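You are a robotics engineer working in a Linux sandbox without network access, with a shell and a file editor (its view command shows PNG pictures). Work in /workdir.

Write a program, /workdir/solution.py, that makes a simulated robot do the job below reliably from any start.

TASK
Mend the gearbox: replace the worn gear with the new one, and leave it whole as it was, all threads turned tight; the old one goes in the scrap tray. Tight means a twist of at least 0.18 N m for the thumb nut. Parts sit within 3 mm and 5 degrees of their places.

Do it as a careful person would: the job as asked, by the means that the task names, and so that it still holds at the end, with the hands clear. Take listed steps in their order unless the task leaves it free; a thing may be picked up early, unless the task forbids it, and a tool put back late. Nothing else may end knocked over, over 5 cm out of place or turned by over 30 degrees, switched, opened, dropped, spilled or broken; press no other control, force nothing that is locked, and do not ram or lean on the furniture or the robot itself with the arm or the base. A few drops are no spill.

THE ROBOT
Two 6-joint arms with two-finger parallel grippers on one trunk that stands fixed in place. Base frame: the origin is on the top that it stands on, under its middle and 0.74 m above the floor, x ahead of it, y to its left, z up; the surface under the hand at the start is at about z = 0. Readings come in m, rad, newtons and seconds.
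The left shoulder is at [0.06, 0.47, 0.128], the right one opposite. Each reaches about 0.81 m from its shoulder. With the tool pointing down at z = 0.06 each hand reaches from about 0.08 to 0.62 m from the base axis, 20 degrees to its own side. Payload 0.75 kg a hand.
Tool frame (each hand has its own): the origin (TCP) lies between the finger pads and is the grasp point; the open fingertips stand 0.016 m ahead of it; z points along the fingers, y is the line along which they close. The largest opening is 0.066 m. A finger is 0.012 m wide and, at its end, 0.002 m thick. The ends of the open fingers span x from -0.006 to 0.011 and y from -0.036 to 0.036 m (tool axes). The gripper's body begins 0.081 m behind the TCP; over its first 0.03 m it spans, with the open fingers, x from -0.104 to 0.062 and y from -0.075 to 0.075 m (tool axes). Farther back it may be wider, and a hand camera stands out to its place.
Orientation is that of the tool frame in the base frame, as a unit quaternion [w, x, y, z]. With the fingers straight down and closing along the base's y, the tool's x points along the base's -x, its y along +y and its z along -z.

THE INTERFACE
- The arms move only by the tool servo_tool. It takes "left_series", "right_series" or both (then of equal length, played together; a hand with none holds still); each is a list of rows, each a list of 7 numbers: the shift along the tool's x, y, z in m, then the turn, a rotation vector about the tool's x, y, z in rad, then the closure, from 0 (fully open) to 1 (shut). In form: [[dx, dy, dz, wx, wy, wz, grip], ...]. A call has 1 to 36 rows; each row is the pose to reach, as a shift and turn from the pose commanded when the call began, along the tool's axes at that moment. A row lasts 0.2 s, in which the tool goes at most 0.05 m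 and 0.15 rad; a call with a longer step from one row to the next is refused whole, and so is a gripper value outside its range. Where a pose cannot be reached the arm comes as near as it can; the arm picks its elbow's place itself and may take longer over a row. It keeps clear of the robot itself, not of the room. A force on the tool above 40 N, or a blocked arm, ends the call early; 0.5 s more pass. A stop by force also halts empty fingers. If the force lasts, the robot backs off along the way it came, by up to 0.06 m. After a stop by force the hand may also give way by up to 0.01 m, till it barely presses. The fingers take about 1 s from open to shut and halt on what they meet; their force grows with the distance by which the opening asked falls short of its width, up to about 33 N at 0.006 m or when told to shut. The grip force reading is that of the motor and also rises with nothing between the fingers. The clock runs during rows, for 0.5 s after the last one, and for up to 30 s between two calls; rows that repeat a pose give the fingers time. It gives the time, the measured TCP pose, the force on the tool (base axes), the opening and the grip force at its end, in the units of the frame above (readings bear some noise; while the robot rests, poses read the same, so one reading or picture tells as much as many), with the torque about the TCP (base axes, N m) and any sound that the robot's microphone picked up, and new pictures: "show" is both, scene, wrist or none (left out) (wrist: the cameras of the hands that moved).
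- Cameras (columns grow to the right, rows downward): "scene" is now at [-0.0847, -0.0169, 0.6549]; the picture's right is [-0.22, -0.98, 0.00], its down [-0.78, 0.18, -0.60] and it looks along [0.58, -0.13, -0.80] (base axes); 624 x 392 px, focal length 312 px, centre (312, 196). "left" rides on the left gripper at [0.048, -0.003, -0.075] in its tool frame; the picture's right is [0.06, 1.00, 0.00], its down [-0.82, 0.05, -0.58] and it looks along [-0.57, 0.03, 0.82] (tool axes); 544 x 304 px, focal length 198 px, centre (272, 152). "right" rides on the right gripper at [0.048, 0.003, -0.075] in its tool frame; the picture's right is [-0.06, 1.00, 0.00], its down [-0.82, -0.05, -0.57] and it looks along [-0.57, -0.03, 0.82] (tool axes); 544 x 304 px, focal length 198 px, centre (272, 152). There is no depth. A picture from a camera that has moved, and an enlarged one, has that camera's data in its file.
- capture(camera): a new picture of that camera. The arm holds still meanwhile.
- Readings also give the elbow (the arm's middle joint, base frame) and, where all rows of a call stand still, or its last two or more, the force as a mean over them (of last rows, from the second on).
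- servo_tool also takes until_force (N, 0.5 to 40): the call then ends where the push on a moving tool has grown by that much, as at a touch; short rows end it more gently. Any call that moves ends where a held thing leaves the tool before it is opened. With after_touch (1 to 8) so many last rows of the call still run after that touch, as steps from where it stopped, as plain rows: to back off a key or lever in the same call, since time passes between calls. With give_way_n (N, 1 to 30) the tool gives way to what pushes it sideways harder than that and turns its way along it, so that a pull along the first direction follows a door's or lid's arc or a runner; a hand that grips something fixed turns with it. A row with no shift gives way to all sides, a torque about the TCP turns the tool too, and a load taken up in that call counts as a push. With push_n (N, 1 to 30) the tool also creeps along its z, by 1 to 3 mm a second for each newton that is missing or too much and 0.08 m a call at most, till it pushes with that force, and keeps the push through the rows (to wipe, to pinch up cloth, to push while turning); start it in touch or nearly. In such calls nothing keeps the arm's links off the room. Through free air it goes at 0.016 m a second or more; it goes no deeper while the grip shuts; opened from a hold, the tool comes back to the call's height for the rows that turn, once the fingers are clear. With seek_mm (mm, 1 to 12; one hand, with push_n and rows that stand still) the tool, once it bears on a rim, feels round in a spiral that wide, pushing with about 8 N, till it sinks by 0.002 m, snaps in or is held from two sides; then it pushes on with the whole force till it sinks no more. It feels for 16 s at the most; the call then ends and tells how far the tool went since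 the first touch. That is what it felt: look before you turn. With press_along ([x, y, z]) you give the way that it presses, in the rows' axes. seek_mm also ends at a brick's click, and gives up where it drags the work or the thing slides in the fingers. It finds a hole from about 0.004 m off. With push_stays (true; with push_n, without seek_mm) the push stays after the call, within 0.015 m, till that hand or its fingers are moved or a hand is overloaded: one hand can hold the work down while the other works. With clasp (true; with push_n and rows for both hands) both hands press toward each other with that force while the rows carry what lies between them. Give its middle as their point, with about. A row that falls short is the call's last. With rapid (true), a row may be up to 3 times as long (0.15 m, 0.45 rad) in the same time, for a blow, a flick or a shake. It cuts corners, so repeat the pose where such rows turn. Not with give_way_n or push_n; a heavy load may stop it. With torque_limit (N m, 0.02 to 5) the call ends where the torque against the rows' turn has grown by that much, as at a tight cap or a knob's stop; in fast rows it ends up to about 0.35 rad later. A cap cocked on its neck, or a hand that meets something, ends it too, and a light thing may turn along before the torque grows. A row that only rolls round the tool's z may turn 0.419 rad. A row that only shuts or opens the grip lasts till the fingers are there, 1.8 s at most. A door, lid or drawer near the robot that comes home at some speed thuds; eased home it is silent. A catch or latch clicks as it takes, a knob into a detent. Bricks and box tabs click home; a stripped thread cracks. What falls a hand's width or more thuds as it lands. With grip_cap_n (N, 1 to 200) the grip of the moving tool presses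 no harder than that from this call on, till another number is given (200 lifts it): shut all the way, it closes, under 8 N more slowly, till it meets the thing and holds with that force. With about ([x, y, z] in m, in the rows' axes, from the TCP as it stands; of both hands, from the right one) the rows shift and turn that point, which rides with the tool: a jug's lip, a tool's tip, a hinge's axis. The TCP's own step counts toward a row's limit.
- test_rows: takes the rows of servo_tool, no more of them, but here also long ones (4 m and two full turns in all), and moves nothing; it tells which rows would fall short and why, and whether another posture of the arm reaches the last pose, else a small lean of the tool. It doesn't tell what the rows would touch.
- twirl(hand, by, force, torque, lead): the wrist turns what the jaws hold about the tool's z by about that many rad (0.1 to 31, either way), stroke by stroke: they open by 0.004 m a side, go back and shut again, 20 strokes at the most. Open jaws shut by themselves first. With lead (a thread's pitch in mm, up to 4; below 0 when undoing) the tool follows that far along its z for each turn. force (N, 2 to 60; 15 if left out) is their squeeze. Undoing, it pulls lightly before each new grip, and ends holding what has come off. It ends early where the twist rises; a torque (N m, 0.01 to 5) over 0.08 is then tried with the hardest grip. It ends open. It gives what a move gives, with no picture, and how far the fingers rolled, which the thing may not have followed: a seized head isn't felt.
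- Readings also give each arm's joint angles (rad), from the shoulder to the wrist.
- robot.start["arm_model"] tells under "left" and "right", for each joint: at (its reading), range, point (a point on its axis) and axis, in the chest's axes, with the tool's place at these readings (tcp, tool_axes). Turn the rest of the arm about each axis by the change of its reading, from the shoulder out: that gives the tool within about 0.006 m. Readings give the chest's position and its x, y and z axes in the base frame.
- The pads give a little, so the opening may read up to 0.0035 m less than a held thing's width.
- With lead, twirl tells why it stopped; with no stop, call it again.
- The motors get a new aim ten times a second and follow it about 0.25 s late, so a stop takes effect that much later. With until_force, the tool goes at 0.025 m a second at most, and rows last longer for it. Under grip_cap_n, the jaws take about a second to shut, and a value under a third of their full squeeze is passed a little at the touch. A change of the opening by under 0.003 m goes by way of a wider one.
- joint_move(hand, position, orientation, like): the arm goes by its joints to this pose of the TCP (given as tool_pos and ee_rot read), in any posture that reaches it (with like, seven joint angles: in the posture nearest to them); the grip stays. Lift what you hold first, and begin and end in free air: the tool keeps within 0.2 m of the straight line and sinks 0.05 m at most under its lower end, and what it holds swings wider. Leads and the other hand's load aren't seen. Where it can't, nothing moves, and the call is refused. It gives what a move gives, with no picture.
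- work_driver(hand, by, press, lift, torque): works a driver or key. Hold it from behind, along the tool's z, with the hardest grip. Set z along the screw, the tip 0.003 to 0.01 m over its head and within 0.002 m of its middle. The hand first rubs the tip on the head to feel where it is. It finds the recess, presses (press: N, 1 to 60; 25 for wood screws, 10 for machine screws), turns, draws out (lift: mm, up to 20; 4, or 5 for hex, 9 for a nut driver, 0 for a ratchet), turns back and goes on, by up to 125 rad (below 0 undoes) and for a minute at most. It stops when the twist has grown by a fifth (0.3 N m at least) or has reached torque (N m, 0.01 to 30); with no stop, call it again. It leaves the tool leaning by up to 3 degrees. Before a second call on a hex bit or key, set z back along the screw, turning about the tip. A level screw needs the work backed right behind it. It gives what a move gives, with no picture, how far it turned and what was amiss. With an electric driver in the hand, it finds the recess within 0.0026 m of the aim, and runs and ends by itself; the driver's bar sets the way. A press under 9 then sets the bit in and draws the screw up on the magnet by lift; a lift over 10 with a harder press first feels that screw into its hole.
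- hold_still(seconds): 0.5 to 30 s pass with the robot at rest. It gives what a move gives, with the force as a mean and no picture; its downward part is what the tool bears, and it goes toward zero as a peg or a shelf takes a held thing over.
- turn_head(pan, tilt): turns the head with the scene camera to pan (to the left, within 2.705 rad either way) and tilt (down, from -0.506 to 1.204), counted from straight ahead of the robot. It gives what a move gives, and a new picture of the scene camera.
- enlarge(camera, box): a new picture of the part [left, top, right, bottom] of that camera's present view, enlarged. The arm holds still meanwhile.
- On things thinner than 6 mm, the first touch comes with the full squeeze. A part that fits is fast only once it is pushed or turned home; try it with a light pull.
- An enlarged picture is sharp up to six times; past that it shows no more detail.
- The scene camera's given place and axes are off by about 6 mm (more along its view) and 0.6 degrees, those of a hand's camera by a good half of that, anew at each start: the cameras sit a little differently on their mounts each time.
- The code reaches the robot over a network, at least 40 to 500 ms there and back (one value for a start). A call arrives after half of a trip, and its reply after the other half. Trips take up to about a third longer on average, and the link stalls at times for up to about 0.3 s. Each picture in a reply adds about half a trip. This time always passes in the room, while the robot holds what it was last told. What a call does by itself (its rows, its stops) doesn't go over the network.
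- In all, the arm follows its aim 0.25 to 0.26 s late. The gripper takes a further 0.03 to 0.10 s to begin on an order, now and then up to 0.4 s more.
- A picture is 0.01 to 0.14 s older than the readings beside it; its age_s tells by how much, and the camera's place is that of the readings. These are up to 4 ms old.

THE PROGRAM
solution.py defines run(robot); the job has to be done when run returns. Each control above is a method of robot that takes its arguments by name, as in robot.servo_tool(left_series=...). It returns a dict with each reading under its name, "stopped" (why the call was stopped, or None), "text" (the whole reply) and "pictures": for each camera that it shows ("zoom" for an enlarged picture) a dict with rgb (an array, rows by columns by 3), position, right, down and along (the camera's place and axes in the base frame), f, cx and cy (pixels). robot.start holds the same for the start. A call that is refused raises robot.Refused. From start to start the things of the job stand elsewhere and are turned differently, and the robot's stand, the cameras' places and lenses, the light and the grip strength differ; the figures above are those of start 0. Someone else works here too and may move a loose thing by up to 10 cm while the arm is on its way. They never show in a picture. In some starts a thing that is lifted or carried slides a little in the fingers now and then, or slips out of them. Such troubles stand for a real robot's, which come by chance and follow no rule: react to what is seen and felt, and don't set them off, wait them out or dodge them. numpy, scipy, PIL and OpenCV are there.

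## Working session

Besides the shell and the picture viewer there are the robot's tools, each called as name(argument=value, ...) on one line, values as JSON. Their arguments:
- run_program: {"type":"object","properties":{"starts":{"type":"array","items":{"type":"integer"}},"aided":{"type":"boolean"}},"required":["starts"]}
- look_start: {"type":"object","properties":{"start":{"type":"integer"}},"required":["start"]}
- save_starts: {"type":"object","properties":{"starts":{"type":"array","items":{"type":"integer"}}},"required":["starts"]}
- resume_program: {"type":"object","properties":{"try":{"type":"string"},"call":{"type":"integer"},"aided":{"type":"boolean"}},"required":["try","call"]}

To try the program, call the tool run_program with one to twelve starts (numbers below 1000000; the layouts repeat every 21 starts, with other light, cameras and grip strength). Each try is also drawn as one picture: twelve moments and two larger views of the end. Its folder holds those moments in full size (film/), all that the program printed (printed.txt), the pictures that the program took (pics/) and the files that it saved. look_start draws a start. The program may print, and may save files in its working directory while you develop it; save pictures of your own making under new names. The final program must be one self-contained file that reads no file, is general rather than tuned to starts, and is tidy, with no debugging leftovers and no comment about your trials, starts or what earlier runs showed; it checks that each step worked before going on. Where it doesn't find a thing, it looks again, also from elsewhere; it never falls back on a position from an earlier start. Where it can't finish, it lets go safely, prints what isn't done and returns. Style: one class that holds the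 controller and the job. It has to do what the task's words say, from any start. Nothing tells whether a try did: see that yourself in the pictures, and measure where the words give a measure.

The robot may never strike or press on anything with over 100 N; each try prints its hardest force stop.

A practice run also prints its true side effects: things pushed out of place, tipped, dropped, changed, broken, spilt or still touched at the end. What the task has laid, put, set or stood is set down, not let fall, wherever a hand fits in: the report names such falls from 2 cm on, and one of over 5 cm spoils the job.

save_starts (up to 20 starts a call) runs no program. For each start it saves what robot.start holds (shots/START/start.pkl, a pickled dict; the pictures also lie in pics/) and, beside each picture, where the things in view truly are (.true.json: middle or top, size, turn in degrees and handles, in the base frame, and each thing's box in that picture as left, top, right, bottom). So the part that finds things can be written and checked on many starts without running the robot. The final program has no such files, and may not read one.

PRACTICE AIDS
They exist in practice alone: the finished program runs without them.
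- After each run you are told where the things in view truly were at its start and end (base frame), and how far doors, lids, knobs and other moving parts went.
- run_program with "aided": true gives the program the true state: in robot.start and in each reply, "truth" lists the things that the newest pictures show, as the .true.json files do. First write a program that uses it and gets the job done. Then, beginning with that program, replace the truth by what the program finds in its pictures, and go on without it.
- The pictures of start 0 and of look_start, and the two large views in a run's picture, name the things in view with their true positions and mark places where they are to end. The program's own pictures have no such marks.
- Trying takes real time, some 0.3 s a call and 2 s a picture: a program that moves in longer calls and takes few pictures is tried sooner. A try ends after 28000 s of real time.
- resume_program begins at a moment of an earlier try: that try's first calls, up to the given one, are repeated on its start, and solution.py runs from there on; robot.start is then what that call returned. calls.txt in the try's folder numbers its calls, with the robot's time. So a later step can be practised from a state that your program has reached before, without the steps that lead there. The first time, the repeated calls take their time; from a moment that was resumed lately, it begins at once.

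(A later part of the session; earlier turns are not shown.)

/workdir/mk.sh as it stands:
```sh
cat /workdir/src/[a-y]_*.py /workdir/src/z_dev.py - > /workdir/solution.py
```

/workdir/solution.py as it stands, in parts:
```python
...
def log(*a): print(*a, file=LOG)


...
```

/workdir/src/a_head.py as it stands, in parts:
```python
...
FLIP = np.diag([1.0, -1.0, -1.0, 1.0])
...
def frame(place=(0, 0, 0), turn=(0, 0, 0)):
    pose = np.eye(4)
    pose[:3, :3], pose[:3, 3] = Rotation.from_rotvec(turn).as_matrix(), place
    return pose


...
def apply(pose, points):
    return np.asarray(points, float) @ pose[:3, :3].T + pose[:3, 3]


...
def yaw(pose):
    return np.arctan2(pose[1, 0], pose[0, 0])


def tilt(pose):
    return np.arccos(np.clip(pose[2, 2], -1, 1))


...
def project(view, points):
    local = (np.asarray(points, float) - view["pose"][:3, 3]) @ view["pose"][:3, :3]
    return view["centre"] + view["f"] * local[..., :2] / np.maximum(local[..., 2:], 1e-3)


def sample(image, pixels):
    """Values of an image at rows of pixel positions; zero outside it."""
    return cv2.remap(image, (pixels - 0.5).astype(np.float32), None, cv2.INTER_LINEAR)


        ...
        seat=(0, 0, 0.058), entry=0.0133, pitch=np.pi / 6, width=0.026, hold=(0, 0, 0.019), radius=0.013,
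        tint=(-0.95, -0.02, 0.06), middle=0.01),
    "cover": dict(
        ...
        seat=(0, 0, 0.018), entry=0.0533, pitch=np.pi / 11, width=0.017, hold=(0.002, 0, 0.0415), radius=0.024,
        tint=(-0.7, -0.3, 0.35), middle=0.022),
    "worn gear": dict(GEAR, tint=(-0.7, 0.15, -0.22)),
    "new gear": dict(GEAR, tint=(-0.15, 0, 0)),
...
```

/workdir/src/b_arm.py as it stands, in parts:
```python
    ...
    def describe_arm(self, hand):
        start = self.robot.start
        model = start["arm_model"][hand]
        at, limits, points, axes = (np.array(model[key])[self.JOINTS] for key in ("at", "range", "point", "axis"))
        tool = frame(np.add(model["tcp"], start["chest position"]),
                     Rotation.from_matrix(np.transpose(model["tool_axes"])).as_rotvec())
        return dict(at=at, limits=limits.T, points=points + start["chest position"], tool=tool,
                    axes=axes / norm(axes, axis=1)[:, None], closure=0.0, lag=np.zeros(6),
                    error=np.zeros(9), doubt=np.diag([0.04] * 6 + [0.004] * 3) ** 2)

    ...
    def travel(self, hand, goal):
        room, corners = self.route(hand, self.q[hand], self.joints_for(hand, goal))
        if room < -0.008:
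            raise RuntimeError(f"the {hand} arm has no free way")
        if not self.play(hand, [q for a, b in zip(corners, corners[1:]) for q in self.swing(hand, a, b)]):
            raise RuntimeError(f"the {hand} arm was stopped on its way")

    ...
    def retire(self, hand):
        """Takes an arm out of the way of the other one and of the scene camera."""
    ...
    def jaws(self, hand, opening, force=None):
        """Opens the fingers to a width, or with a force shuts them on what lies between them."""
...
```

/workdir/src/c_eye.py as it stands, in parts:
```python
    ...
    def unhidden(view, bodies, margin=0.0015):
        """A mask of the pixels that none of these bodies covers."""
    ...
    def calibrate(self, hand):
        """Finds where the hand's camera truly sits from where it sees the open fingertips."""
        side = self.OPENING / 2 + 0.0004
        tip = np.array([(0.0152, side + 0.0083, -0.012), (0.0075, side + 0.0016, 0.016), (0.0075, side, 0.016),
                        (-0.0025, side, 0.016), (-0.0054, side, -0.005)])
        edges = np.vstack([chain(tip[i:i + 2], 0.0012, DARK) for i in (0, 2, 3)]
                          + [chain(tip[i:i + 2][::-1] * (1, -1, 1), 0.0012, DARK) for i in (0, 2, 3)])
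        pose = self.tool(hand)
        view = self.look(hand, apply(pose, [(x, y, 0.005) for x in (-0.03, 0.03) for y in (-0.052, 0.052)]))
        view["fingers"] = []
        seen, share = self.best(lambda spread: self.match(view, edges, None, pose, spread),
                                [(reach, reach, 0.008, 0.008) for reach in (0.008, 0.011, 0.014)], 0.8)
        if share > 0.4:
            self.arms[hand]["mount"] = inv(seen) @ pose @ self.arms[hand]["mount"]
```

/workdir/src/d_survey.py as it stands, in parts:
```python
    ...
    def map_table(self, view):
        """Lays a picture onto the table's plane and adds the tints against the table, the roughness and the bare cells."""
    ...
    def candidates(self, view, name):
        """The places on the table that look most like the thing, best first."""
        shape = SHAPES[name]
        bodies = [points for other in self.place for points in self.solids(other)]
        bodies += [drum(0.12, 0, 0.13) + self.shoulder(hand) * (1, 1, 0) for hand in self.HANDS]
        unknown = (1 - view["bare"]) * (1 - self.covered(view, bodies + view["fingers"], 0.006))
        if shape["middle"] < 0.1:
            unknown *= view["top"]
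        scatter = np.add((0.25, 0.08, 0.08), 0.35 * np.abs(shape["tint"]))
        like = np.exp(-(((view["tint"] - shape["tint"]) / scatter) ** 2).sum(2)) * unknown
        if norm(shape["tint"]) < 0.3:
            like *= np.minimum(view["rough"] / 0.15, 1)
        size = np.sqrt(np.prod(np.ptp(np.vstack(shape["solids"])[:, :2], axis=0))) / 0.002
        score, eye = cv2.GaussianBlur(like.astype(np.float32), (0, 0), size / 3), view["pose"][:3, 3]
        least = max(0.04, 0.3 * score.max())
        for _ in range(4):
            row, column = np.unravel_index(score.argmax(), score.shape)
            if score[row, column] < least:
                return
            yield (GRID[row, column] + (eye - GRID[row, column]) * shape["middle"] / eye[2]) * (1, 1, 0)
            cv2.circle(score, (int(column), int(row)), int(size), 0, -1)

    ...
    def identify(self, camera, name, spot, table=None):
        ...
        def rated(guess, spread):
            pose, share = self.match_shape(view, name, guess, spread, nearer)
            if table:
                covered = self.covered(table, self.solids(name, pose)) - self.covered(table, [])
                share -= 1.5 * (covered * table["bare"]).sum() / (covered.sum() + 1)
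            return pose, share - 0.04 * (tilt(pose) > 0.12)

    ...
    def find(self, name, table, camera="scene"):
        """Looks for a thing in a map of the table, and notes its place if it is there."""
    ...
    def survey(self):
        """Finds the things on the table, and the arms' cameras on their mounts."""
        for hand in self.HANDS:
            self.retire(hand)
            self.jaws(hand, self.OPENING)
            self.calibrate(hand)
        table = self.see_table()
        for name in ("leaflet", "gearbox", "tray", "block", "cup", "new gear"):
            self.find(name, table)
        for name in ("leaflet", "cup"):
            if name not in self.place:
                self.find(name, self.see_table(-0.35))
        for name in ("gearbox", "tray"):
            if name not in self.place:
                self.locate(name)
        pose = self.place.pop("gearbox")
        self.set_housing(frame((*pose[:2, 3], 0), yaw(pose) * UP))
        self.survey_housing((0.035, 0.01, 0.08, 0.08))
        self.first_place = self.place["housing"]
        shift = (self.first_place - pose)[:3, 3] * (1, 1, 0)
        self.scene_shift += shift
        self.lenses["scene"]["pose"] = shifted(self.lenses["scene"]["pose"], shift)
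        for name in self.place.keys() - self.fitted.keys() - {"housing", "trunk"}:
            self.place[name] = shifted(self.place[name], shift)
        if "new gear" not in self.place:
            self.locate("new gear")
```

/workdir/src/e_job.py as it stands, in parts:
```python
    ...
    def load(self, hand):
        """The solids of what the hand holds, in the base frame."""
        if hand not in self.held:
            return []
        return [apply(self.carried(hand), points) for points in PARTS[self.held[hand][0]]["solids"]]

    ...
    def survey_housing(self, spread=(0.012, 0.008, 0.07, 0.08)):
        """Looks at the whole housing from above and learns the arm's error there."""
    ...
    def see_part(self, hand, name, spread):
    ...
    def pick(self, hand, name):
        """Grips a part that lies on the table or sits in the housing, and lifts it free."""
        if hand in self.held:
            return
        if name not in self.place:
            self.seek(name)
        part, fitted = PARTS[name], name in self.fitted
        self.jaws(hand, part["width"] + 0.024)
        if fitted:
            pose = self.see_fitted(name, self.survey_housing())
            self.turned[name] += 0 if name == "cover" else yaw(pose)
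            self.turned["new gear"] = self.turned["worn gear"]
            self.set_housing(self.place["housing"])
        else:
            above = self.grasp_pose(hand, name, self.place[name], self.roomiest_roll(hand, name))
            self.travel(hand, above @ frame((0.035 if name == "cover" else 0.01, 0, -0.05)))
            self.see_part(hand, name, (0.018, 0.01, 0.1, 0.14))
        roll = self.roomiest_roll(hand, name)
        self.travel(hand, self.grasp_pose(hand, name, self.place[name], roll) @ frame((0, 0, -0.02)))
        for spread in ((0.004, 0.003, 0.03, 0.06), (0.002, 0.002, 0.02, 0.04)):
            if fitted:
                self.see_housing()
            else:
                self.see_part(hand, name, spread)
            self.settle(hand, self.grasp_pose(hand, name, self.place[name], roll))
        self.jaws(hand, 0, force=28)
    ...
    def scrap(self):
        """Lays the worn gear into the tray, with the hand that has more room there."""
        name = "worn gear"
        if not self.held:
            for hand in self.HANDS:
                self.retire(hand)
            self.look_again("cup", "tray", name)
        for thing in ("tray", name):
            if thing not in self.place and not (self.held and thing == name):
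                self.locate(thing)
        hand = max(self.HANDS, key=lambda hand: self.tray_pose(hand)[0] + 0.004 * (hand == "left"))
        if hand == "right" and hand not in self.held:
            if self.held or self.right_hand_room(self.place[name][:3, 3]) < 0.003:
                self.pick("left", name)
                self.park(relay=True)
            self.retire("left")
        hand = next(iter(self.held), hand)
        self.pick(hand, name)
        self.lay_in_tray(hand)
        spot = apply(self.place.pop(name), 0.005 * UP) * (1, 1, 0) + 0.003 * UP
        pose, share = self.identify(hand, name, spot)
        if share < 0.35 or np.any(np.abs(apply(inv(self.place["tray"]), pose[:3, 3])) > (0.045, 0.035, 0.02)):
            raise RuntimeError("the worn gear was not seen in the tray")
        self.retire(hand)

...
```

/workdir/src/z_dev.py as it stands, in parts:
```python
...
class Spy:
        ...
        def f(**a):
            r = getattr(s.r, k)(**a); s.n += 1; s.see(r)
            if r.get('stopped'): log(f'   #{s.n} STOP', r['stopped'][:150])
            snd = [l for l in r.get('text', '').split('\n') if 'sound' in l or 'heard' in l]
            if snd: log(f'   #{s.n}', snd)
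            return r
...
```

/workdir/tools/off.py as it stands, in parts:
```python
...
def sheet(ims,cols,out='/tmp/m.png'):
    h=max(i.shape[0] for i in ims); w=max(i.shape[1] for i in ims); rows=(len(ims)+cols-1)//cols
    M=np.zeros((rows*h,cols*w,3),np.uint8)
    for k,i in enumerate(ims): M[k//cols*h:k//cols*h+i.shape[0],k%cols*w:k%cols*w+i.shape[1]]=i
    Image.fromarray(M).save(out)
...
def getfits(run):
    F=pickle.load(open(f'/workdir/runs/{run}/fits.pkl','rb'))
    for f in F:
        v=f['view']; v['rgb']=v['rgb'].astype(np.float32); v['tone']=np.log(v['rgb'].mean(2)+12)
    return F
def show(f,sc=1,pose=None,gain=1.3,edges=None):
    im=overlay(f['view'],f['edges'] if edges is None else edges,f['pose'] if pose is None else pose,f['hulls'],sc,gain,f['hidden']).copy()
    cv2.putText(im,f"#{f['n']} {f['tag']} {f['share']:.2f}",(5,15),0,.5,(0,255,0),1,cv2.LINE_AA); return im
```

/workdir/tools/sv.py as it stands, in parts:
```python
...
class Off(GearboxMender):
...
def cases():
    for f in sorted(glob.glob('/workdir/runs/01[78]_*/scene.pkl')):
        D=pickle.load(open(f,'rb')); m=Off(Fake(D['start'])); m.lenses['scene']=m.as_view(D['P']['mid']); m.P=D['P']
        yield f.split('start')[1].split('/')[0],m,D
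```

```bash
cd /workdir; python - <<'E'
import re
def sub(f,a,b):
    s=open(f).read(); assert s.count(a)==1,(f,a,s.count(a)); open(f,'w').write(s.replace(a,b))
H='src/a_head.py'
sub(H,'tint=(-0.95, -0.02, 0.06)','tint=(-1.15, -0.01, 0.02)')
sub(H,'tint=(-0.7, -0.3, 0.35)','tint=(-0.68, -0.26, 0.48)')
sub(H,'tint=(-0.7, 0.15, -0.22)','tint=(-0.9, 0.2, -0.26)')
sub('src/b_arm.py','closure=0.0, lag=np.zeros(6),','closure=0.0, lag=np.zeros(6), mount_fit=0.4,')
sub('src/c_eye.py','''        """Finds where the hand's camera truly sits from where it sees the open fingertips."""
''','''        """Finds where the hand's camera truly sits from where it sees the open fingertips, unless that is sure."""
        arm = self.arms[hand]
        if arm["mount_fit"] > 0.65:
            return
        self.jaws(hand, self.OPENING)
''')
sub('src/c_eye.py','''        if share > 0.4:
            self.arms[hand]["mount"] = inv(seen) @ pose @ self.arms[hand]["mount"]''','''        if share > arm["mount_fit"]:
            arm.update(mount=inv(seen) @ pose @ arm["mount"], mount_fit=share)''')
S='src/d_survey.py'
sub(S,'''            self.retire(hand)
            self.jaws(hand, self.OPENING)
            self.calibrate(hand)
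''','''            self.retire(hand)
        self.calibrate("left")
''')
sub(S,'''        self.survey_housing((0.035, 0.01, 0.08, 0.08))
''','''        if self.arms["left"]["mount_fit"] < 0.65:
            self.travel("left", self.place["housing"] @ frame((0.1, 0, 0.16)) @ FLIP)
            self.calibrate("left")
        self.survey_housing((0.035, 0.01, 0.08, 0.08))
''')
sub(S,'''        score, eye = cv2.GaussianBlur(like.astype(np.float32), (0, 0), size / 3), view["pose"][:3, 3]
        least = max(0.04, 0.3 * score.max())''','''        score = cv2.GaussianBlur(like.astype(np.float32), (0, 0), size / 3, borderType=cv2.BORDER_CONSTANT)
        least, eye = max(0.04, 0.3 * score.max()), view["pose"][:3, 3]''')
sub(S,'''            return pose, share - 0.04 * (tilt(pose) > 0.12)''','''            shown = sample(self.unhidden(view, []), project(view, apply(pose, shape["edges"][0][:, :3]))[None]).mean()
            return pose, share * min(1, shown / 0.7) - 0.04 * (tilt(pose) > 0.12)''')
J='src/e_job.py'
sub(J,'''        self.jaws(hand, part["width"] + 0.024)
        if fitted:''','''        self.jaws(hand, part["width"] + 0.024)
        if fitted:''')
sub(J,'''            self.see_part(hand, name, (0.018, 0.01, 0.1, 0.14))
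''','''            if self.arms[hand]["mount_fit"] < 0.65:
                self.calibrate(hand)
                self.jaws(hand, part["width"] + 0.024)
            self.see_part(hand, name, (0.018, 0.012, 0.1, 0.14))
''')
E
cat > /tmp/a.py <<'E'
exec(open('/workdir/tools/sv.py').read())
for r in ('025_start0','025_start34'):
    m=Off.__new__(Off); m.__dict__.update(pickle.load(open(f'runs/{r}/state_survey.pkl','rb'))); m.P={}; m.tries=[]; m.place={'trunk':frame()}
    t=m.map_table(m.lenses['scene']); t0=time.time(); m.find('leaflet',t); print(r,[round(x[0],2) for x in m.tries],m.place['leaflet'][:3,3],np.degrees(yaw(m.place['leaflet'])),time.time()-t0)
for n,m,D in cases():
    m.tries=[]; t=m.map_table(m.lenses['scene']); m.find('leaflet',t); T=[x for x in D['start']['truth'] if x['name']=='leaflet']
    print(n,[round(float(x[0]),2) for x in m.tries],m.place['leaflet'][:3,3],round(np.degrees(yaw(m.place['leaflet']))),T and (T[0]['centre'],T[0]['yaw']))
E
python /tmp/a.py
```

```text
025_start0 [np.float64(0.78)] [ 0.2109 -0.221  -0.004 ] 136.23542533449952 7.244082450866699
025_start34 [np.float64(0.78)] [ 0.1219 -0.239   0.0009] 147.99210103263474 7.196051359176636
22 [0.58] [ 0.2351 -0.3528 -0.0008] 136 ([0.231, -0.354, 0.133], 136.0)
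23 [0.51, 0.43, 0.62] [ 0.2589 -0.2031 -0.0009] 83 ([0.261, -0.163, 0.166], 88.0)
27 [0.79] [ 0.2202 -0.3033  0.0075] 139 ([0.22, -0.304, 0.133], 139.0)
39 [0.83] [ 0.1937 -0.2768  0.0004] 146 ([0.183, -0.268, 0.133], 146.0)
26 [0.68] [ 0.1912 -0.2318  0.0001] 133 ([0.171, -0.228, 0.133], 133.0)
30 [0.65] [ 0.1436 -0.2447  0.0005] 135 ([0.147, -0.242, 0.133], 135.0)
34 [0.7] [ 0.1275 -0.247   0.0007] 148 ([0.132, -0.245, 0.133], 148.0)
35 [0.62] [ 0.1588 -0.265   0.0034] 154 ([0.168, -0.259, 0.133], 154.0)
36 [0.82] [ 0.175  -0.2289  0.0017] 137 ([0.17, -0.239, 0.133], 136.0)
38 [0.81] [ 0.1779 -0.2264  0.0092] 136 ([0.184, -0.22, 0.133], 136.0)
60 [0.74] [ 0.1818 -0.2755 -0.0005] 145 ([0.183, -0.268, 0.133], 145.0)
```

```bash
cd /workdir; sh mk.sh < tools/full.txt; python -m py_compile solution.py && echo ok; cat > tools/lg.sh <<'E'
for d in "$@"; do echo "== $d"; grep -E "STEP|TROUBLE|STOP|heard|tray_pose| at [ndct]" runs/$d/log.txt | grep -v " roll " | sed -e 's/; the commanded pose is now the measured one//' -e 's/ F \[.*//' | cut -c1-130; done
E
```

```text
ok
```

run_program(starts=[26,27,30,19], aided=true)

```text
start 26: the program ran to its end; ended at 756 s after 443 calls; force stops 0; side effects: none; picture: runs/026_start26/film.png
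truly, at the start (base frame, m): gear middle [0.26, 0.136, 0.018], turned -54.0 degrees; gear cover middle [0.389, 0.049, 0.035], turned 135.0 degrees; thumb nut middle [0.389, 0.049, 0.066], turned 135.0 degrees; scrap tray top [0.634, -0.072, 0.004], turned 152.0 degrees; paper cup middle [0.279, -0.039, 0.056], turned 120.0 degrees; leaflet middle [0.171, -0.228, 0.133], turned 133.0 degrees; drive housing middle [0.418, 0.02, 0.036], turned 135.0 degrees; scrap tray middle [0.634, -0.072, 0.014], turned 152.0 degrees
truly, at the end (base frame, m): gear middle [0.365, 0.073, 0.031], turned -44.0 degrees; gear cover middle [0.389, 0.049, 0.035], turned 135.0 degrees; thumb nut middle [0.389, 0.049, 0.066], turned 73.0 degrees; worn gear middle [0.62, -0.076, 0.017], turned 16.0 degrees; scrap tray top [0.634, -0.072, 0.004], turned 152.0 degrees; leaflet middle [0.171, -0.228, 0.133], turned 133.0 degrees
Trying again, as the right arm was stopped on its way.
The gearbox is mended and tight, and the worn gear lies in the scrap tray.

start 27: the program ran to its end; ended at 844 s after 588 calls; force stops 1, the hardest at 44 N; side effects: none; picture: runs/026_start27/film.png
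truly, at the start (base frame, m): gear middle [0.338, 0.106, 0.021], turned -65.0 degrees; gear cover middle [0.389, -0.021, 0.035], turned 135.0 degrees; thumb nut middle [0.389, -0.021, 0.066], turned 135.0 degrees; scrap tray top [0.522, -0.251, 0.004], turned 173.0 degrees; leaflet middle [0.22, -0.304, 0.133], turned 139.0 degrees; paper cup middle [0.279, -0.11, 0.056], turned 120.0 degrees; drive housing middle [0.418, -0.051, 0.036], turned 135.0 degrees; scrap tray middle [0.522, -0.251, 0.014], turned 173.0 degrees
truly, at the end (base frame, m): brass pinion middle [0.4, -0.039, 0.039], turned 136.0 degrees; gear middle [0.351, 0.008, 0.031], turned -45.0 degrees; blue double gear middle [0.375, -0.016, 0.036], turned 136.0 degrees; gear cover middle [0.375, -0.016, 0.035], turned 136.0 degrees; thumb nut middle [0.375, -0.016, 0.066], turned 50.0 degrees; worn gear middle [0.528, -0.243, 0.017], turned 40.0 degrees; scrap tray top [0.522, -0.251, 0.004], turned 173.0 degrees; leaflet middle [0.22, -0.304, 0.133], turned 139.0 degrees; scrap tray middle [0.522, -0.251, 0.014], turned 173.0 degrees; paper cup middle [0.279, -0.11, 0.056], turned 120.0 degrees
Trying again, as the double gear does not go onto its shaft.
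The gearbox is mended and tight, and the worn gear lies in the scrap tray.

start 30: the program ran to its end; ended at 794 s after 445 calls; force stops 0; side effects: none; picture: runs/026_start30/film.png
truly, at the start (base frame, m): gear middle [0.455, 0.046, 0.013], turned -18.0 degrees; gear cover middle [0.389, -0.021, 0.035], turned 135.0 degrees; thumb nut middle [0.389, -0.021, 0.066], turned 135.0 degrees; scrap tray top [0.529, -0.252, 0.004], turned 161.0 degrees; paper cup middle [0.279, -0.11, 0.056], turned 120.0 degrees; leaflet middle [0.147, -0.242, 0.133], turned 135.0 degrees; drive housing middle [0.418, -0.051, 0.036], turned 135.0 degrees; scrap tray middle [0.529, -0.252, 0.014], turned 161.0 degrees
truly, at the end (base frame, m): brass pinion middle [0.407, -0.038, 0.039], turned 135.0 degrees; gear middle [0.359, 0.01, 0.031], turned -29.0 degrees; gear cover middle [0.383, -0.014, 0.035], turned 135.0 degrees; thumb nut middle [0.383, -0.014, 0.066], turned 87.0 degrees; worn gear middle [0.532, -0.253, 0.017], turned 22.0 degrees; scrap tray top [0.529, -0.252, 0.004], turned 161.0 degrees; leaflet middle [0.147, -0.242, 0.133], turned 135.0 degrees; scrap tray middle [0.529, -0.252, 0.014], turned 161.0 degrees; paper cup middle [0.279, -0.11, 0.056], turned 120.0 degrees
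The gearbox is mended and tight, and the worn gear lies in the scrap tray.

start 19: the program ran to its end; ended at 928 s after 568 calls; force stops 0; side effects: none; picture: runs/026_start19/film.png
truly, at the start (base frame, m): gear middle [0.175, 0.121, 0.013], turned 15.0 degrees; gear cover middle [0.354, 0.085, 0.035], turned 135.0 degrees; thumb nut middle [0.354, 0.085, 0.066], turned 135.0 degrees; scrap tray top [0.584, -0.018, 0.004], turned 132.0 degrees; paper cup middle [0.244, -0.004, 0.056], turned 120.0 degrees; drive housing middle [0.383, 0.055, 0.036], turned 135.0 degrees; leaflet middle [0.172, -0.26, 0.133], turned 128.0 degrees; scrap tray middle [0.584, -0.018, 0.014], turned 132.0 degrees
truly, at the end (base frame, m): brass pinion middle [0.379, 0.062, 0.039], turned 132.0 degrees; gear middle [0.333, 0.112, 0.031], turned 68.0 degrees; blue double gear middle [0.356, 0.087, 0.036], turned 135.0 degrees; gear cover middle [0.201, 0.113, 0.023], turned 106.0 degrees; thumb nut middle [0.411, 0.197, 0.008], turned 92.0 degrees; worn gear middle [0.101, 0.027, 0.013], turned 90.0 degrees; scrap tray top [0.584, -0.018, 0.004], turned 132.0 degrees; leaflet middle [0.172, -0.26, 0.133], turned 128.0 degrees; drive housing middle [0.384, 0.057, 0.036], turned 134.0 degrees
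Trying again, as the cover does not go onto its shaft.
Trying again, as the cover does not go onto its shaft.
Trying again, as the cover does not go onto its shaft.
Trying again, as the cover does not go onto its shaft.
Stopped, as the cover does not go onto its shaft. Not done: putting in the cover, putting in the thumb nut, tightening the thumb nut, putting the gearbox back, scrapping the worn gear.
```

```bash
cd /workdir; sh tools/lg.sh 026_start19 | awk '/put_in double/{f=1} f' | head -90
```

```text
#192 t376 STEP put_in double gear
#220 t419    at double gear [-3.8   0.43 52.89] [ 0.36 -0.66 -0.03]
#221 t420    at double gear [-6.22  1.12 52.6 ] [ 0.32 -0.55 -0.24]
#232 t434    at double gear [ 1.32 -0.3  43.51] [-0.54 -1.78  0.18]
#233 t438    at double gear [ 0.79 -1.1  -0.01] [-0.69 -1.62 -0.19]
#237 t442 STEP put_in cover
#285 t512    at cover [-1.63 -1.33 13.83] [ 0.98 -0.98  0.11]
#286 t514    at cover [-3.1  -0.98 13.75] [ 1.16 -0.8   0.47]
#293 t523    at cover [ 1.04  1.02 13.77] [ 1.2  -0.58 -0.27]
#294 t524    at cover [ 0.41  1.82 13.97] [ 1.19 -0.57 -0.37]
#299 t531    at cover [ 1.17 -0.12 13.95] [-0.3  -0.9   0.23]
#300 t533    at cover [ 0.75  0.08 13.96] [-0.33 -0.79  0.6 ]
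#305 t540    at cover [-2.95  0.68 13.91] [-0.32 -0.43  0.13]
#306 t541    at cover [-3.03  1.11 13.9 ] [-0.28 -0.54 -0.23]
#311 t548    at cover [-1.01  2.01 13.54] [-0.41 -2.07 -0.11]
#312 t550    at cover [-2.92  2.64 13.63] [-0.38 -2.18 -0.25]
#317 t556    at cover [-0.31 -1.4  13.99] [ 0.06 -0.39 -0.03]
#318 t558    at cover [-0.52 -1.28 13.97] [ 0.2  -0.46  0.23]
#323 t565    at cover [ 2.3   0.27 13.7 ] [ 0.5  -2.08  0.35]
#324 t566    at cover [-0.52  0.94 13.94] [ 0.6  -1.68  0.61]
#329 t573    at cover [-3.07  0.55 13.84] [ 0.14 -1.    0.24]
#330 t575    at cover [-3.05  0.52 13.71] [-0.   -1.29  0.35]
#331 t576 TROUBLE RuntimeError('the cover does not go onto its shaft')
#332 t578 STEP put_in cover
#342 t595    at cover [ 0.15  0.67 13.98] [-0.22 -0.41  0.2 ]
#343 t596    at cover [ 0.03  0.59 13.99] [-0.33 -0.44  0.31]
#348 t603    at cover [-0.46  0.11 13.78] [-0.51 -0.64 -0.01]
#349 t605    at cover [-1.35  0.2  13.99] [-0.62 -0.68  0.11]
#355 t613    at cover [ 1.82  0.68 13.96] [-0.16 -0.54 -0.05]
#356 t614    at cover [ 1.54  0.89 13.94] [-0.02 -0.61  0.1 ]
#360 t620    at cover [-3.16 -0.15 13.67] [-0.12 -0.64  0.47]
#361 t621    at cover [-3.33  0.41 13.65] [ 0.02 -0.71  0.58]
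#367 t629    at cover [-0.34  1.68 13.71] [ 0.14 -1.69  0.21]
#368 t631    at cover [-1.94  1.84 13.93] [ 0.21 -1.54  0.33]
#373 t638    at cover [-1.25 -0.54 13.88] [-0.17 -0.39  0.32]
#374 t639    at cover [-3.07  0.14 13.93] [-0.06  0.01  0.57]
#381 t649    at cover [ 2.58  0.31 13.92] [ 0.47 -1.01  0.16]
#382 t650    at cover [ 1.9   0.7  13.93] [ 0.44 -0.9   0.42]
#387 t657    at cover [-3.16  0.29 14.01] [ 0.02 -0.57  0.18]
#388 t658    at cover [-3.24  0.48 14.  ] [-0.06 -0.72  0.08]
#389 t660 TROUBLE RuntimeError('the cover does not go onto its shaft')
#390 t662 STEP put_in cover
#399 t677    at cover [ 0.1   1.1  13.81] [ 0.05 -0.47  0.05]
#400 t679    at cover [-0.5   1.69 14.01] [ 0.37 -0.37  0.27]
#404 t685    at cover [-0.25  0.98 13.69] [ 0.15 -0.82  0.05]
#405 t686    at cover [-2.46  1.44 13.71] [ 0.22 -0.67  0.05]
#410 t693    at cover [ 0.01  0.32 13.81] [-0.02 -0.49  0.41]
#411 t695    at cover [-0.86  0.31 13.73] [-0.05 -0.38  0.52]
#415 t700    at cover [-2.31  0.08 13.91] [-0.12 -0.71 -0.2 ]
#416 t702    at cover [-3.15  0.34 13.83] [-0.15 -0.6   0.06]
#421 t709    at cover [-0.4   2.34 13.79] [ 0.05 -1.95 -0.45]
#422 t710    at cover [-1.5   2.32 13.62] [-0.02 -1.73 -0.31]
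#427 t717    at cover [-1.03 -1.31 14.  ] [-0.14 -0.39  0.4 ]
#428 t719    at cover [-1.56 -1.2  14.01] [-0.07 -0.24  0.39]
#433 t725    at cover [ 3.86  0.65 13.89] [ 0.28 -2.17 -0.21]
#434 t727    at cover [ 2.94  1.12 13.8 ] [ 0.35 -2.03 -0.68]
#441 t736    at cover [-2.28 -0.58 14.  ] [-0.34 -0.62  0.16]
#442 t738    at cover [-2.44 -0.29 13.98] [-0.09 -0.65  0.05]
#443 t739 TROUBLE RuntimeError('the cover does not go onto its shaft')
#444 t742 STEP put_in cover
#457 t762    at cover [ 0.58 -0.16 13.75] [-0.36 -0.66 -0.22]
#458 t764    at cover [ 0.22 -0.18 13.76] [-0.36 -0.66 -0.22]
#462 t769    at cover [-0.95  0.46 13.86] [-0.31 -0.78  0.25]
#463 t771    at cover [-1.52  0.54 13.86] [-0.31 -0.78  0.04]
#469 t779    at cover [ 1.6   0.75 13.73] [ 0.16 -0.64 -0.12]
#470 t780    at cover [ 1.44  1.04 13.71] [ 0.41 -0.68 -0.23]
#474 t786    at cover [-1.94  0.58 13.76] [ 0.23 -0.54  0.51]
#475 t787    at cover [-2.59  1.01 13.95] [ 0.27 -0.65  1.13]
#481 t796    at cover [-0.03  2.04 13.62] [ 0.29 -1.58  0.04]
#482 t797    at cover [-0.6   2.15 13.64] [ 0.26 -1.47  0.04]
#488 t805    at cover [ 0.31 -1.05 13.82] [-0.26 -0.89 -0.21]
#489 t807    at cover [ 0.07 -0.8  13.82] [-0.04 -0.82  0.04]
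#494 t814    at cover [ 3.25  0.5  13.8 ] [ 0.51 -2.07  0.27]
#495 t815    at cover [ 2.45  1.01 13.9 ] [ 0.52 -2.07  0.52]
#500 t822    at cover [-3.01  0.67 13.65] [-0.06 -0.76  0.3 ]
#501 t824    at cover [-3.02  0.72 13.63] [-0.09 -1.02  0.53]
#502 t825 TROUBLE RuntimeError('the cover does not go onto its shaft')
#503 t827 STEP put_in cover
#513 t844    at cover [-0.37  0.31 13.9 ] [-0.   -0.36  0.46]
#514 t845    at cover [-0.94  0.39 13.91] [-0.04 -0.25  0.82]
#519 t852    at cover [-0.26  0.77 13.83] [-0.02 -0.92  0.  ]
#520 t854    at cover [-1.42  1.02 13.95] [ 0.05 -0.78  0.22]
#526 t862    at cover [ 0.99  0.01 13.9 ] [-0.01 -0.31  0.1 ]
#527 t863    at cover [ 0.64  0.11 13.9 ] [-0.01 -0.31  0.35]
#531 t869    at cover [-2.08 -0.34 13.93] [-0.14 -0.29  0.36]
#532 t870    at cover [-2.8  -0.42 14.03] [-0.14 -0.29  0.62]
#538 t878    at cover [ 0.34  1.5  13.79] [ 0.05 -1.17  0.  ]
#539 t880    at cover [-0.76  1.71 13.71] [-0.09 -1.1   0.26]
#544 t887    at cover [-0.15 -1.41 13.62] [-0.12 -0.26  0.24]
#545 t888    at cover [-0.31 -1.47 13.6 ] [-0.15 -0.52  0.1 ]
```

```bash
cd /workdir; sh tools/lg.sh 026_start27 | awk '/put_in new/{f=1} f' | head -70; sh tools/lg.sh 026_start26 026_start30| grep -vE "take_out|survey|unscrew"
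```

```text
#186 t321 STEP put_in new gear
#208 t354    at new gear [-1.28  0.3  31.38] [  -0.14    0.06 -113.92]
#209 t356    at new gear [-1.53  0.4  31.38] [  -0.14    0.2  -113.7 ]
#215 t362    at new gear [-2.41  1.11 32.9 ] [   0.42   -0.14 -114.28]
#216 t363    at new gear [-4.97  1.5  32.88] [   0.15   -0.   -113.92]
#231 t377    at new gear [ 2.11  0.05 24.31] [   0.79   -0.87 -114.61]
#232 t379    at new gear [1.83 0.05 0.4 ] [   0.65   -1.15 -114.93]
#237 t384 STEP put_in double gear
#261 t415    at double gear [-3.69  0.76 53.31] [ 0.16 -0.64  0.4 ]
#262 t416    at double gear [-6.75  0.87 52.78] [ 0.22 -0.13  0.76]
#276 t430    at double gear [-1.07 -0.16 52.89] [ 0.02 -0.4   0.52]
#277 t431    at double gear [-2.33  0.11 52.88] [-0.01 -0.29  0.63]
#294 t447    at double gear [-1.41  0.19 53.65] [-0.11  0.1   0.53]
#295 t449    at double gear [-4.52  0.71 53.74] [0.17 0.69 0.74]
#315 t467    at double gear [-2.9   0.03 52.72] [-0.13 -0.51 -0.3 ]
#316 t468    at double gear [-4.81  0.7  52.6 ] [-0.13 -0.15 -0.2 ]
#327 t479    at double gear [-1.3   1.67 52.55] [ 0.08 -1.34  0.22]
#328 t480    at double gear [-1.71  1.85 52.55] [ 0.1  -1.35  0.47]
#334 t485    at double gear [-0.64 -0.4  52.5 ] [-0.04 -0.44 -0.16]
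#335 t486    at double gear [-0.85 -0.34 52.5 ] [ 0.01 -0.54 -0.06]
#340 t492    at double gear [-0.    1.51 52.96] [ 0.   -1.59  0.29]
#341 t493    at double gear [-0.83  1.83 52.96] [-0.01 -1.59  0.04]
#347 t498    at double gear [-4.4   0.99 52.89] [-0.18  0.03  0.11]
#348 t500    at double gear [-5.02  1.28 52.98] [-0.22  0.14  0.12]
#349 t500 TROUBLE RuntimeError('the double gear does not go onto its shaft')
#350 t501 STEP put_in double gear
#362 t511    at double gear [-2.07 -0.05 52.98] [-0.24 -0.22 -0.29]
#363 t512    at double gear [-3.37  0.33 53.27] [-0.22  0.04 -0.29]
#370 t519    at double gear [ 1.69  0.16 49.05] [-0.25 -1.91  0.07]
#371 t522    at double gear [1.98 0.08 2.75] [-0.38 -1.94 -0.22]
#375 t526 STEP put_in cover
#401 t558    at cover [0.03 0.33 9.62] [-0.14 -0.61  0.25]
#402 t560    at cover [-1.36 -0.36 -0.68] [-0.42 -0.84  0.26]
#407 t565 STEP put_in thumb nut
#433 t595    at thumb nut [-2.03 -0.28 13.54] [-0.32 -0.49  0.11]
#434 t596    at thumb nut [-3.39  0.28 13.43] [-0.23 -0.09  0.12]
#441 t603    at thumb nut [0.69 0.05 6.47] [-0.62 -2.22 -0.33]
#442 t604    at thumb nut [0.73 0.06 6.47] [-0.58 -2.32 -0.33]
#447 t609 STEP screw_on
   #520 STOP stopped in row 14 (left hand): the torque grew by the amount asked
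#540 t753 STEP put_back
#557 t772 STEP scrap
#562 t779    tray_pose left -1000 False
#562 t779    tray_pose right 29 5
#576 t808    tray_pose right 29 5
#580 t817    tray_pose right 29 5
== 026_start26
#15 t59 STEP bring_into_reach
#162 t292 STEP put_in new gear
#184 t322    at new gear [ 2.1   0.55 21.87] [   2.25   -0.8  -114.49]
#185 t324    at new gear [2.38 0.46 3.86] [   2.25   -0.91 -114.58]
#190 t328 STEP put_in double gear
#214 t359    at double gear [ 0.11  0.33 48.04] [-0.38 -1.34  0.13]
#215 t362    at double gear [ 0.67 -0.18  3.79] [-0.37 -1.34  0.11]
#219 t365 STEP put_in cover
#244 t396    at cover [0.07 0.15 5.39] [ 0.04 -0.84 -0.23]
#245 t397    at cover [-1.26 -0.74 -1.36] [-0.17 -0.93 -0.15]
#250 t403 STEP put_in thumb nut
#268 t425    at thumb nut [-0.   -0.46  6.37] [-0.3  -1.21 -0.05]
#269 t426    at thumb nut [ 0.03 -0.49  6.35] [-0.38 -1.36 -0.19]
#274 t431 STEP screw_on
   #337 STOP stopped in row 13 (left hand): the torque grew by the amount asked
#354 t564 STEP put_back
#354 t564 STEP scrap
#359 t570    tray_pose left -1000 False
#359 t570    tray_pose right -8 41
#376 t604    tray_pose right -7 41
   #378 STOP stopped in row 3 (right hand): the held thing left the tool
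   #378 ['heard: thud']
#378 t614 TROUBLE RuntimeError('the right arm was stopped on its way')
#379 t615 STEP scrap
#386 t620    tray_pose left -1000 False
#386 t620    tray_pose right -8 41
#431 t714    tray_pose right -8 41
#435 t727    tray_pose right -3 41
== 026_start30
#17 t57 STEP bring_into_reach
#177 t336 STEP put_in new gear
#205 t375    at new gear [-0.33 -0.23 33.71] [  -0.45    0.49 -114.49]
#206 t376    at new gear [-1.56 -0.09 33.48] [  -0.58    0.63 -114.85]
#210 t381    at new gear [-1.97 -0.65 34.79] [   2.05   -1.27 -118.99]
#211 t382    at new gear [-3.89 -0.86 34.16] [   1.91   -1.27 -118.99]
#226 t399    at new gear [ 2.27  0.07 23.21] [   0.84   -0.21 -130.83]
#227 t402    at new gear [ 2.63 -0.35  2.04] [   0.85   -0.19 -130.88]
#232 t407 STEP put_in double gear
#253 t439    at double gear [ 0.1  -0.29 47.46] [-0.72 -1.45 -0.2 ]
#254 t442    at double gear [ 0.85 -1.01  0.1 ] [-0.68 -1.56 -0.46]
#258 t446 STEP put_in cover
#287 t491    at cover [ 1.26 -1.01  5.65] [-0.43 -1.47  0.2 ]
#288 t492    at cover [-1.46 -0.66  0.58] [-0.54 -0.9   0.19]
#293 t498 STEP put_in thumb nut
#313 t529    at thumb nut [-0.2  -0.09  7.29] [-1.14 -1.47 30.28]
#314 t530    at thumb nut [ 0.06 -0.39  6.1 ] [-1.23 -1.82 30.39]
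#319 t536 STEP screw_on
   #373 STOP stopped in row 14 (left hand): the torque grew by the amount asked
#392 t677 STEP put_back
#411 t701 STEP scrap
#416 t708    tray_pose left -1000 False
#416 t708    tray_pose right 28 9
#433 t752    tray_pose right 28 9
#437 t765    tray_pose right 28 14
```

```bash
cd /workdir; awk '/at double gear/{f=1} /#300/{f=0} f' runs/026_start19/log.txt | grep -v "truth [tbwgp]" | sed -e 's/ F \[.*//' | cut -c1-120
```

```text
#220 t419    at double gear [-3.8   0.43 52.89] [ 0.36 -0.66 -0.03]
#221 t420    at double gear [-6.22  1.12 52.6 ] [ 0.32 -0.55 -0.24]
#224 t424    settle 2 [ 0.43  0.33 -0.01] [-0.23 -0.24  0.72]
#225 t424    fit double gear held [ 0.87 -0.08  0.91] [-0.24 -0.79 -0.54] 0.53
#225 t424    fit double gear held [ 0.54 -0.05 -0.  ] [-0.28 -5.19 -0.62] 0.78
#225 t424    grasp double gear [ 4.76  0.12 42.24] axis [-5.01 -0.2 ] gap 0.0167
#226 t424    fit housing [-0.22 -0.42  0.28] [-0.    0.    0.11] 0.72
#229 t430    settle 3 [ 0.02 -0.1   0.08] [-0.06 -0.42  0.2 ]
#230 t430    fit double gear held [-0.    0.02 -0.05] [ 0.   -0.32 -0.09] 0.78
#230 t430    grasp double gear [ 4.92  0.1  42.28] axis [-5.33 -0.21] gap 0.0167
#231 t430    fit housing [ 0.16  0.74 -0.57] [ 0.01  0.   -0.07] 0.65
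#232 t434    at double gear [ 1.32 -0.3  43.51] [-0.54 -1.78  0.18]
#233 t438    at double gear [ 0.79 -1.1  -0.01] [-0.69 -1.62 -0.19]
#237 t442    fit housing [-0.39 -0.83 -0.59] [ 0.01 -0.   -0.11] 0.59
#237 t442    fit housing [-0.39 -0.82 -0.56] [ 0.01 -0.01 -0.11] 0.59
#237 t442    fit housing [ 0.42 -0.74 -0.09] [ 0.02  0.   -0.13] 0.57
#237 t442    fit double gear [ 0.36 -0.41 -3.08] [ 0.04 -0.25 -0.01] 0.74
#237 t442    seen double gear [ 0.48 -0.39 -1.08] [ 0.04 -0.25 -0.01]
      truth drive housing [0.383, 0.055, 0.036] 135.0 0
#237 t442 STEP put_in cover
#238 t446    route left 20 top 107 to [300.   291.52  95.  ]
#240 t450    fit cover [ 1.   -3.33 -1.18] [ 0.52 -0.56 -0.15] 0.95
#240 t450    route left 22 top 95 to [329.57 273.99  63.82]
#242 t452    fit cover [-0.83  3.03  0.78] [-0.19 -0.2  -0.06] 0.93
#245 t458    settle 3 [-0.17  0.11  0.59] [-0.06  0.75 -0.18]
#246 t458    fit cover [-0.02  1.46  0.  ] [ 0.05 -0.01  0.19] 0.7
#247 t460    settle 1 [ 0.05 -0.49  0.56] [-0.46  0.85 -0.  ]
#250 t464    fit cover held [-3.7   0.1  -0.22] [ 0.03 -0.09  0.02] 0.81
#250 t464    grasp cover [-3.82  0.71 45.71] axis [ 0.39 -0.99] gap 0.0571
#250 t464    route left 23 top 138 to [384.68 179.45 138.06]
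#252 t467    fit housing [-8.51 -4.35  1.88] [0.01 0.   0.51] 0.67
#252 t467    route left 28 top 148 to [360.61  88.6  132.93]
#254 t470    fit cover held [-1.02 -0.07 -0.02] [-0.07  0.09  0.07] 1.0
#254 t470    grasp cover [-4.91  0.83 45.72] axis [ 0.49 -1.06] gap 0.0571
#256 t475    settle 2 [-0.23  0.39 -0.2 ] [ 0.16 -0.12  0.37]
#257 t475    fit cover held [-0.22  0.08 -0.02] [-0.22 -0.04 -0.04] 0.87
#257 t475    grasp cover [-5.09  0.93 45.74] axis [ 0.44 -1.27] gap 0.0571
#265 t487    settle 8 [-2.67 -1.37 -1.75] [ 1.34 -1.43  0.03]
#266 t487    fit cover held [ 0.24 -0.01  0.05] [0.14 0.05 0.01] 0.91
#266 t487    grasp cover [-4.9   0.83 45.69] axis [ 0.49 -1.14] gap 0.0571
#274 t498    settle 8 [-0.69 -0.85  0.71] [ 1.61 -2.27  0.14]
#275 t498    fit cover held [-0.1   0.05 -0.  ] [-0.18 -0.01  0.  ] 0.85
#275 t498    grasp cover [-4.99  0.93 45.69] axis [ 0.48 -1.32] gap 0.0571
#283 t509    settle 8 [1.23 2.28 1.27] [-0.45  1.13  0.04]
#284 t509    fit cover held [-0.05  0.   -0.02] [-0.08 -0.01 -0.02] 0.88
#284 t509    grasp cover [-5.03  0.99 45.71] axis [ 0.47 -1.41] gap 0.0571
#285 t512    at cover [-1.63 -1.33 13.83] [ 0.98 -0.98  0.11]
#286 t514    at cover [-3.1  -0.98 13.75] [ 1.16 -0.8   0.47]
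#291 t520    settle 4 [ 0.05  0.69 -0.46] [-1.2   0.53 -0.1 ]
#292 t520    fit cover held [ 0.09 -0.01  0.01] [-0.01 -0.04 -0.  ] 0.89
#292 t520    grasp cover [-4.92  1.   45.7 ] axis [ 0.43 -1.41] gap 0.0571
#293 t523    at cover [ 1.04  1.02 13.77] [ 1.2  -0.58 -0.27]
#294 t524    at cover [ 0.41  1.82 13.97] [ 1.19 -0.57 -0.37]
#297 t528    settle 2 [0.5  0.15 1.42] [ 0.24 -0.21 -0.11]
#298 t528    fit cover held [ 0.02 -0.01  0.01] [ 0.09 -0.04 -0.  ] 0.9
#298 t528    grasp cover [-4.86  0.95 45.7 ] axis [ 0.4  -1.32] gap 0.0571
#299 t531    at cover [ 1.17 -0.12 13.95] [-0.3  -0.9   0.23]
```

```bash
cd /workdir; cat > /tmp/a.py <<'E'
exec(open('/workdir/tools/off.py').read())
F=getfits('026_start19')
c=[f for f in F if 245<f['n']<345 and f['tag'] in('housing','cover held')]
print([(f['n'],f['tag'][0]) for f in c])
h=[f for f in c if f['tag']=='housing']; k=[f for f in c if f['tag']!='housing']
sheet([show(f,1.15) for f in (h[0],h[-1],k[1],k[4],k[7],k[9])],2)
E
python /tmp/a.py
```

```text
[(250, 'c'), (252, 'h'), (254, 'c'), (257, 'c'), (266, 'c'), (275, 'c'), (284, 'c'), (292, 'c'), (298, 'c'), (304, 'c'), (310, 'c'), (316, 'c'), (322, 'c'), (328, 'c'), (334, 'h'), (334, 'h'), (334, 'h'), (336, 'c'), (338, 'c'), (341, 'c')]
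```

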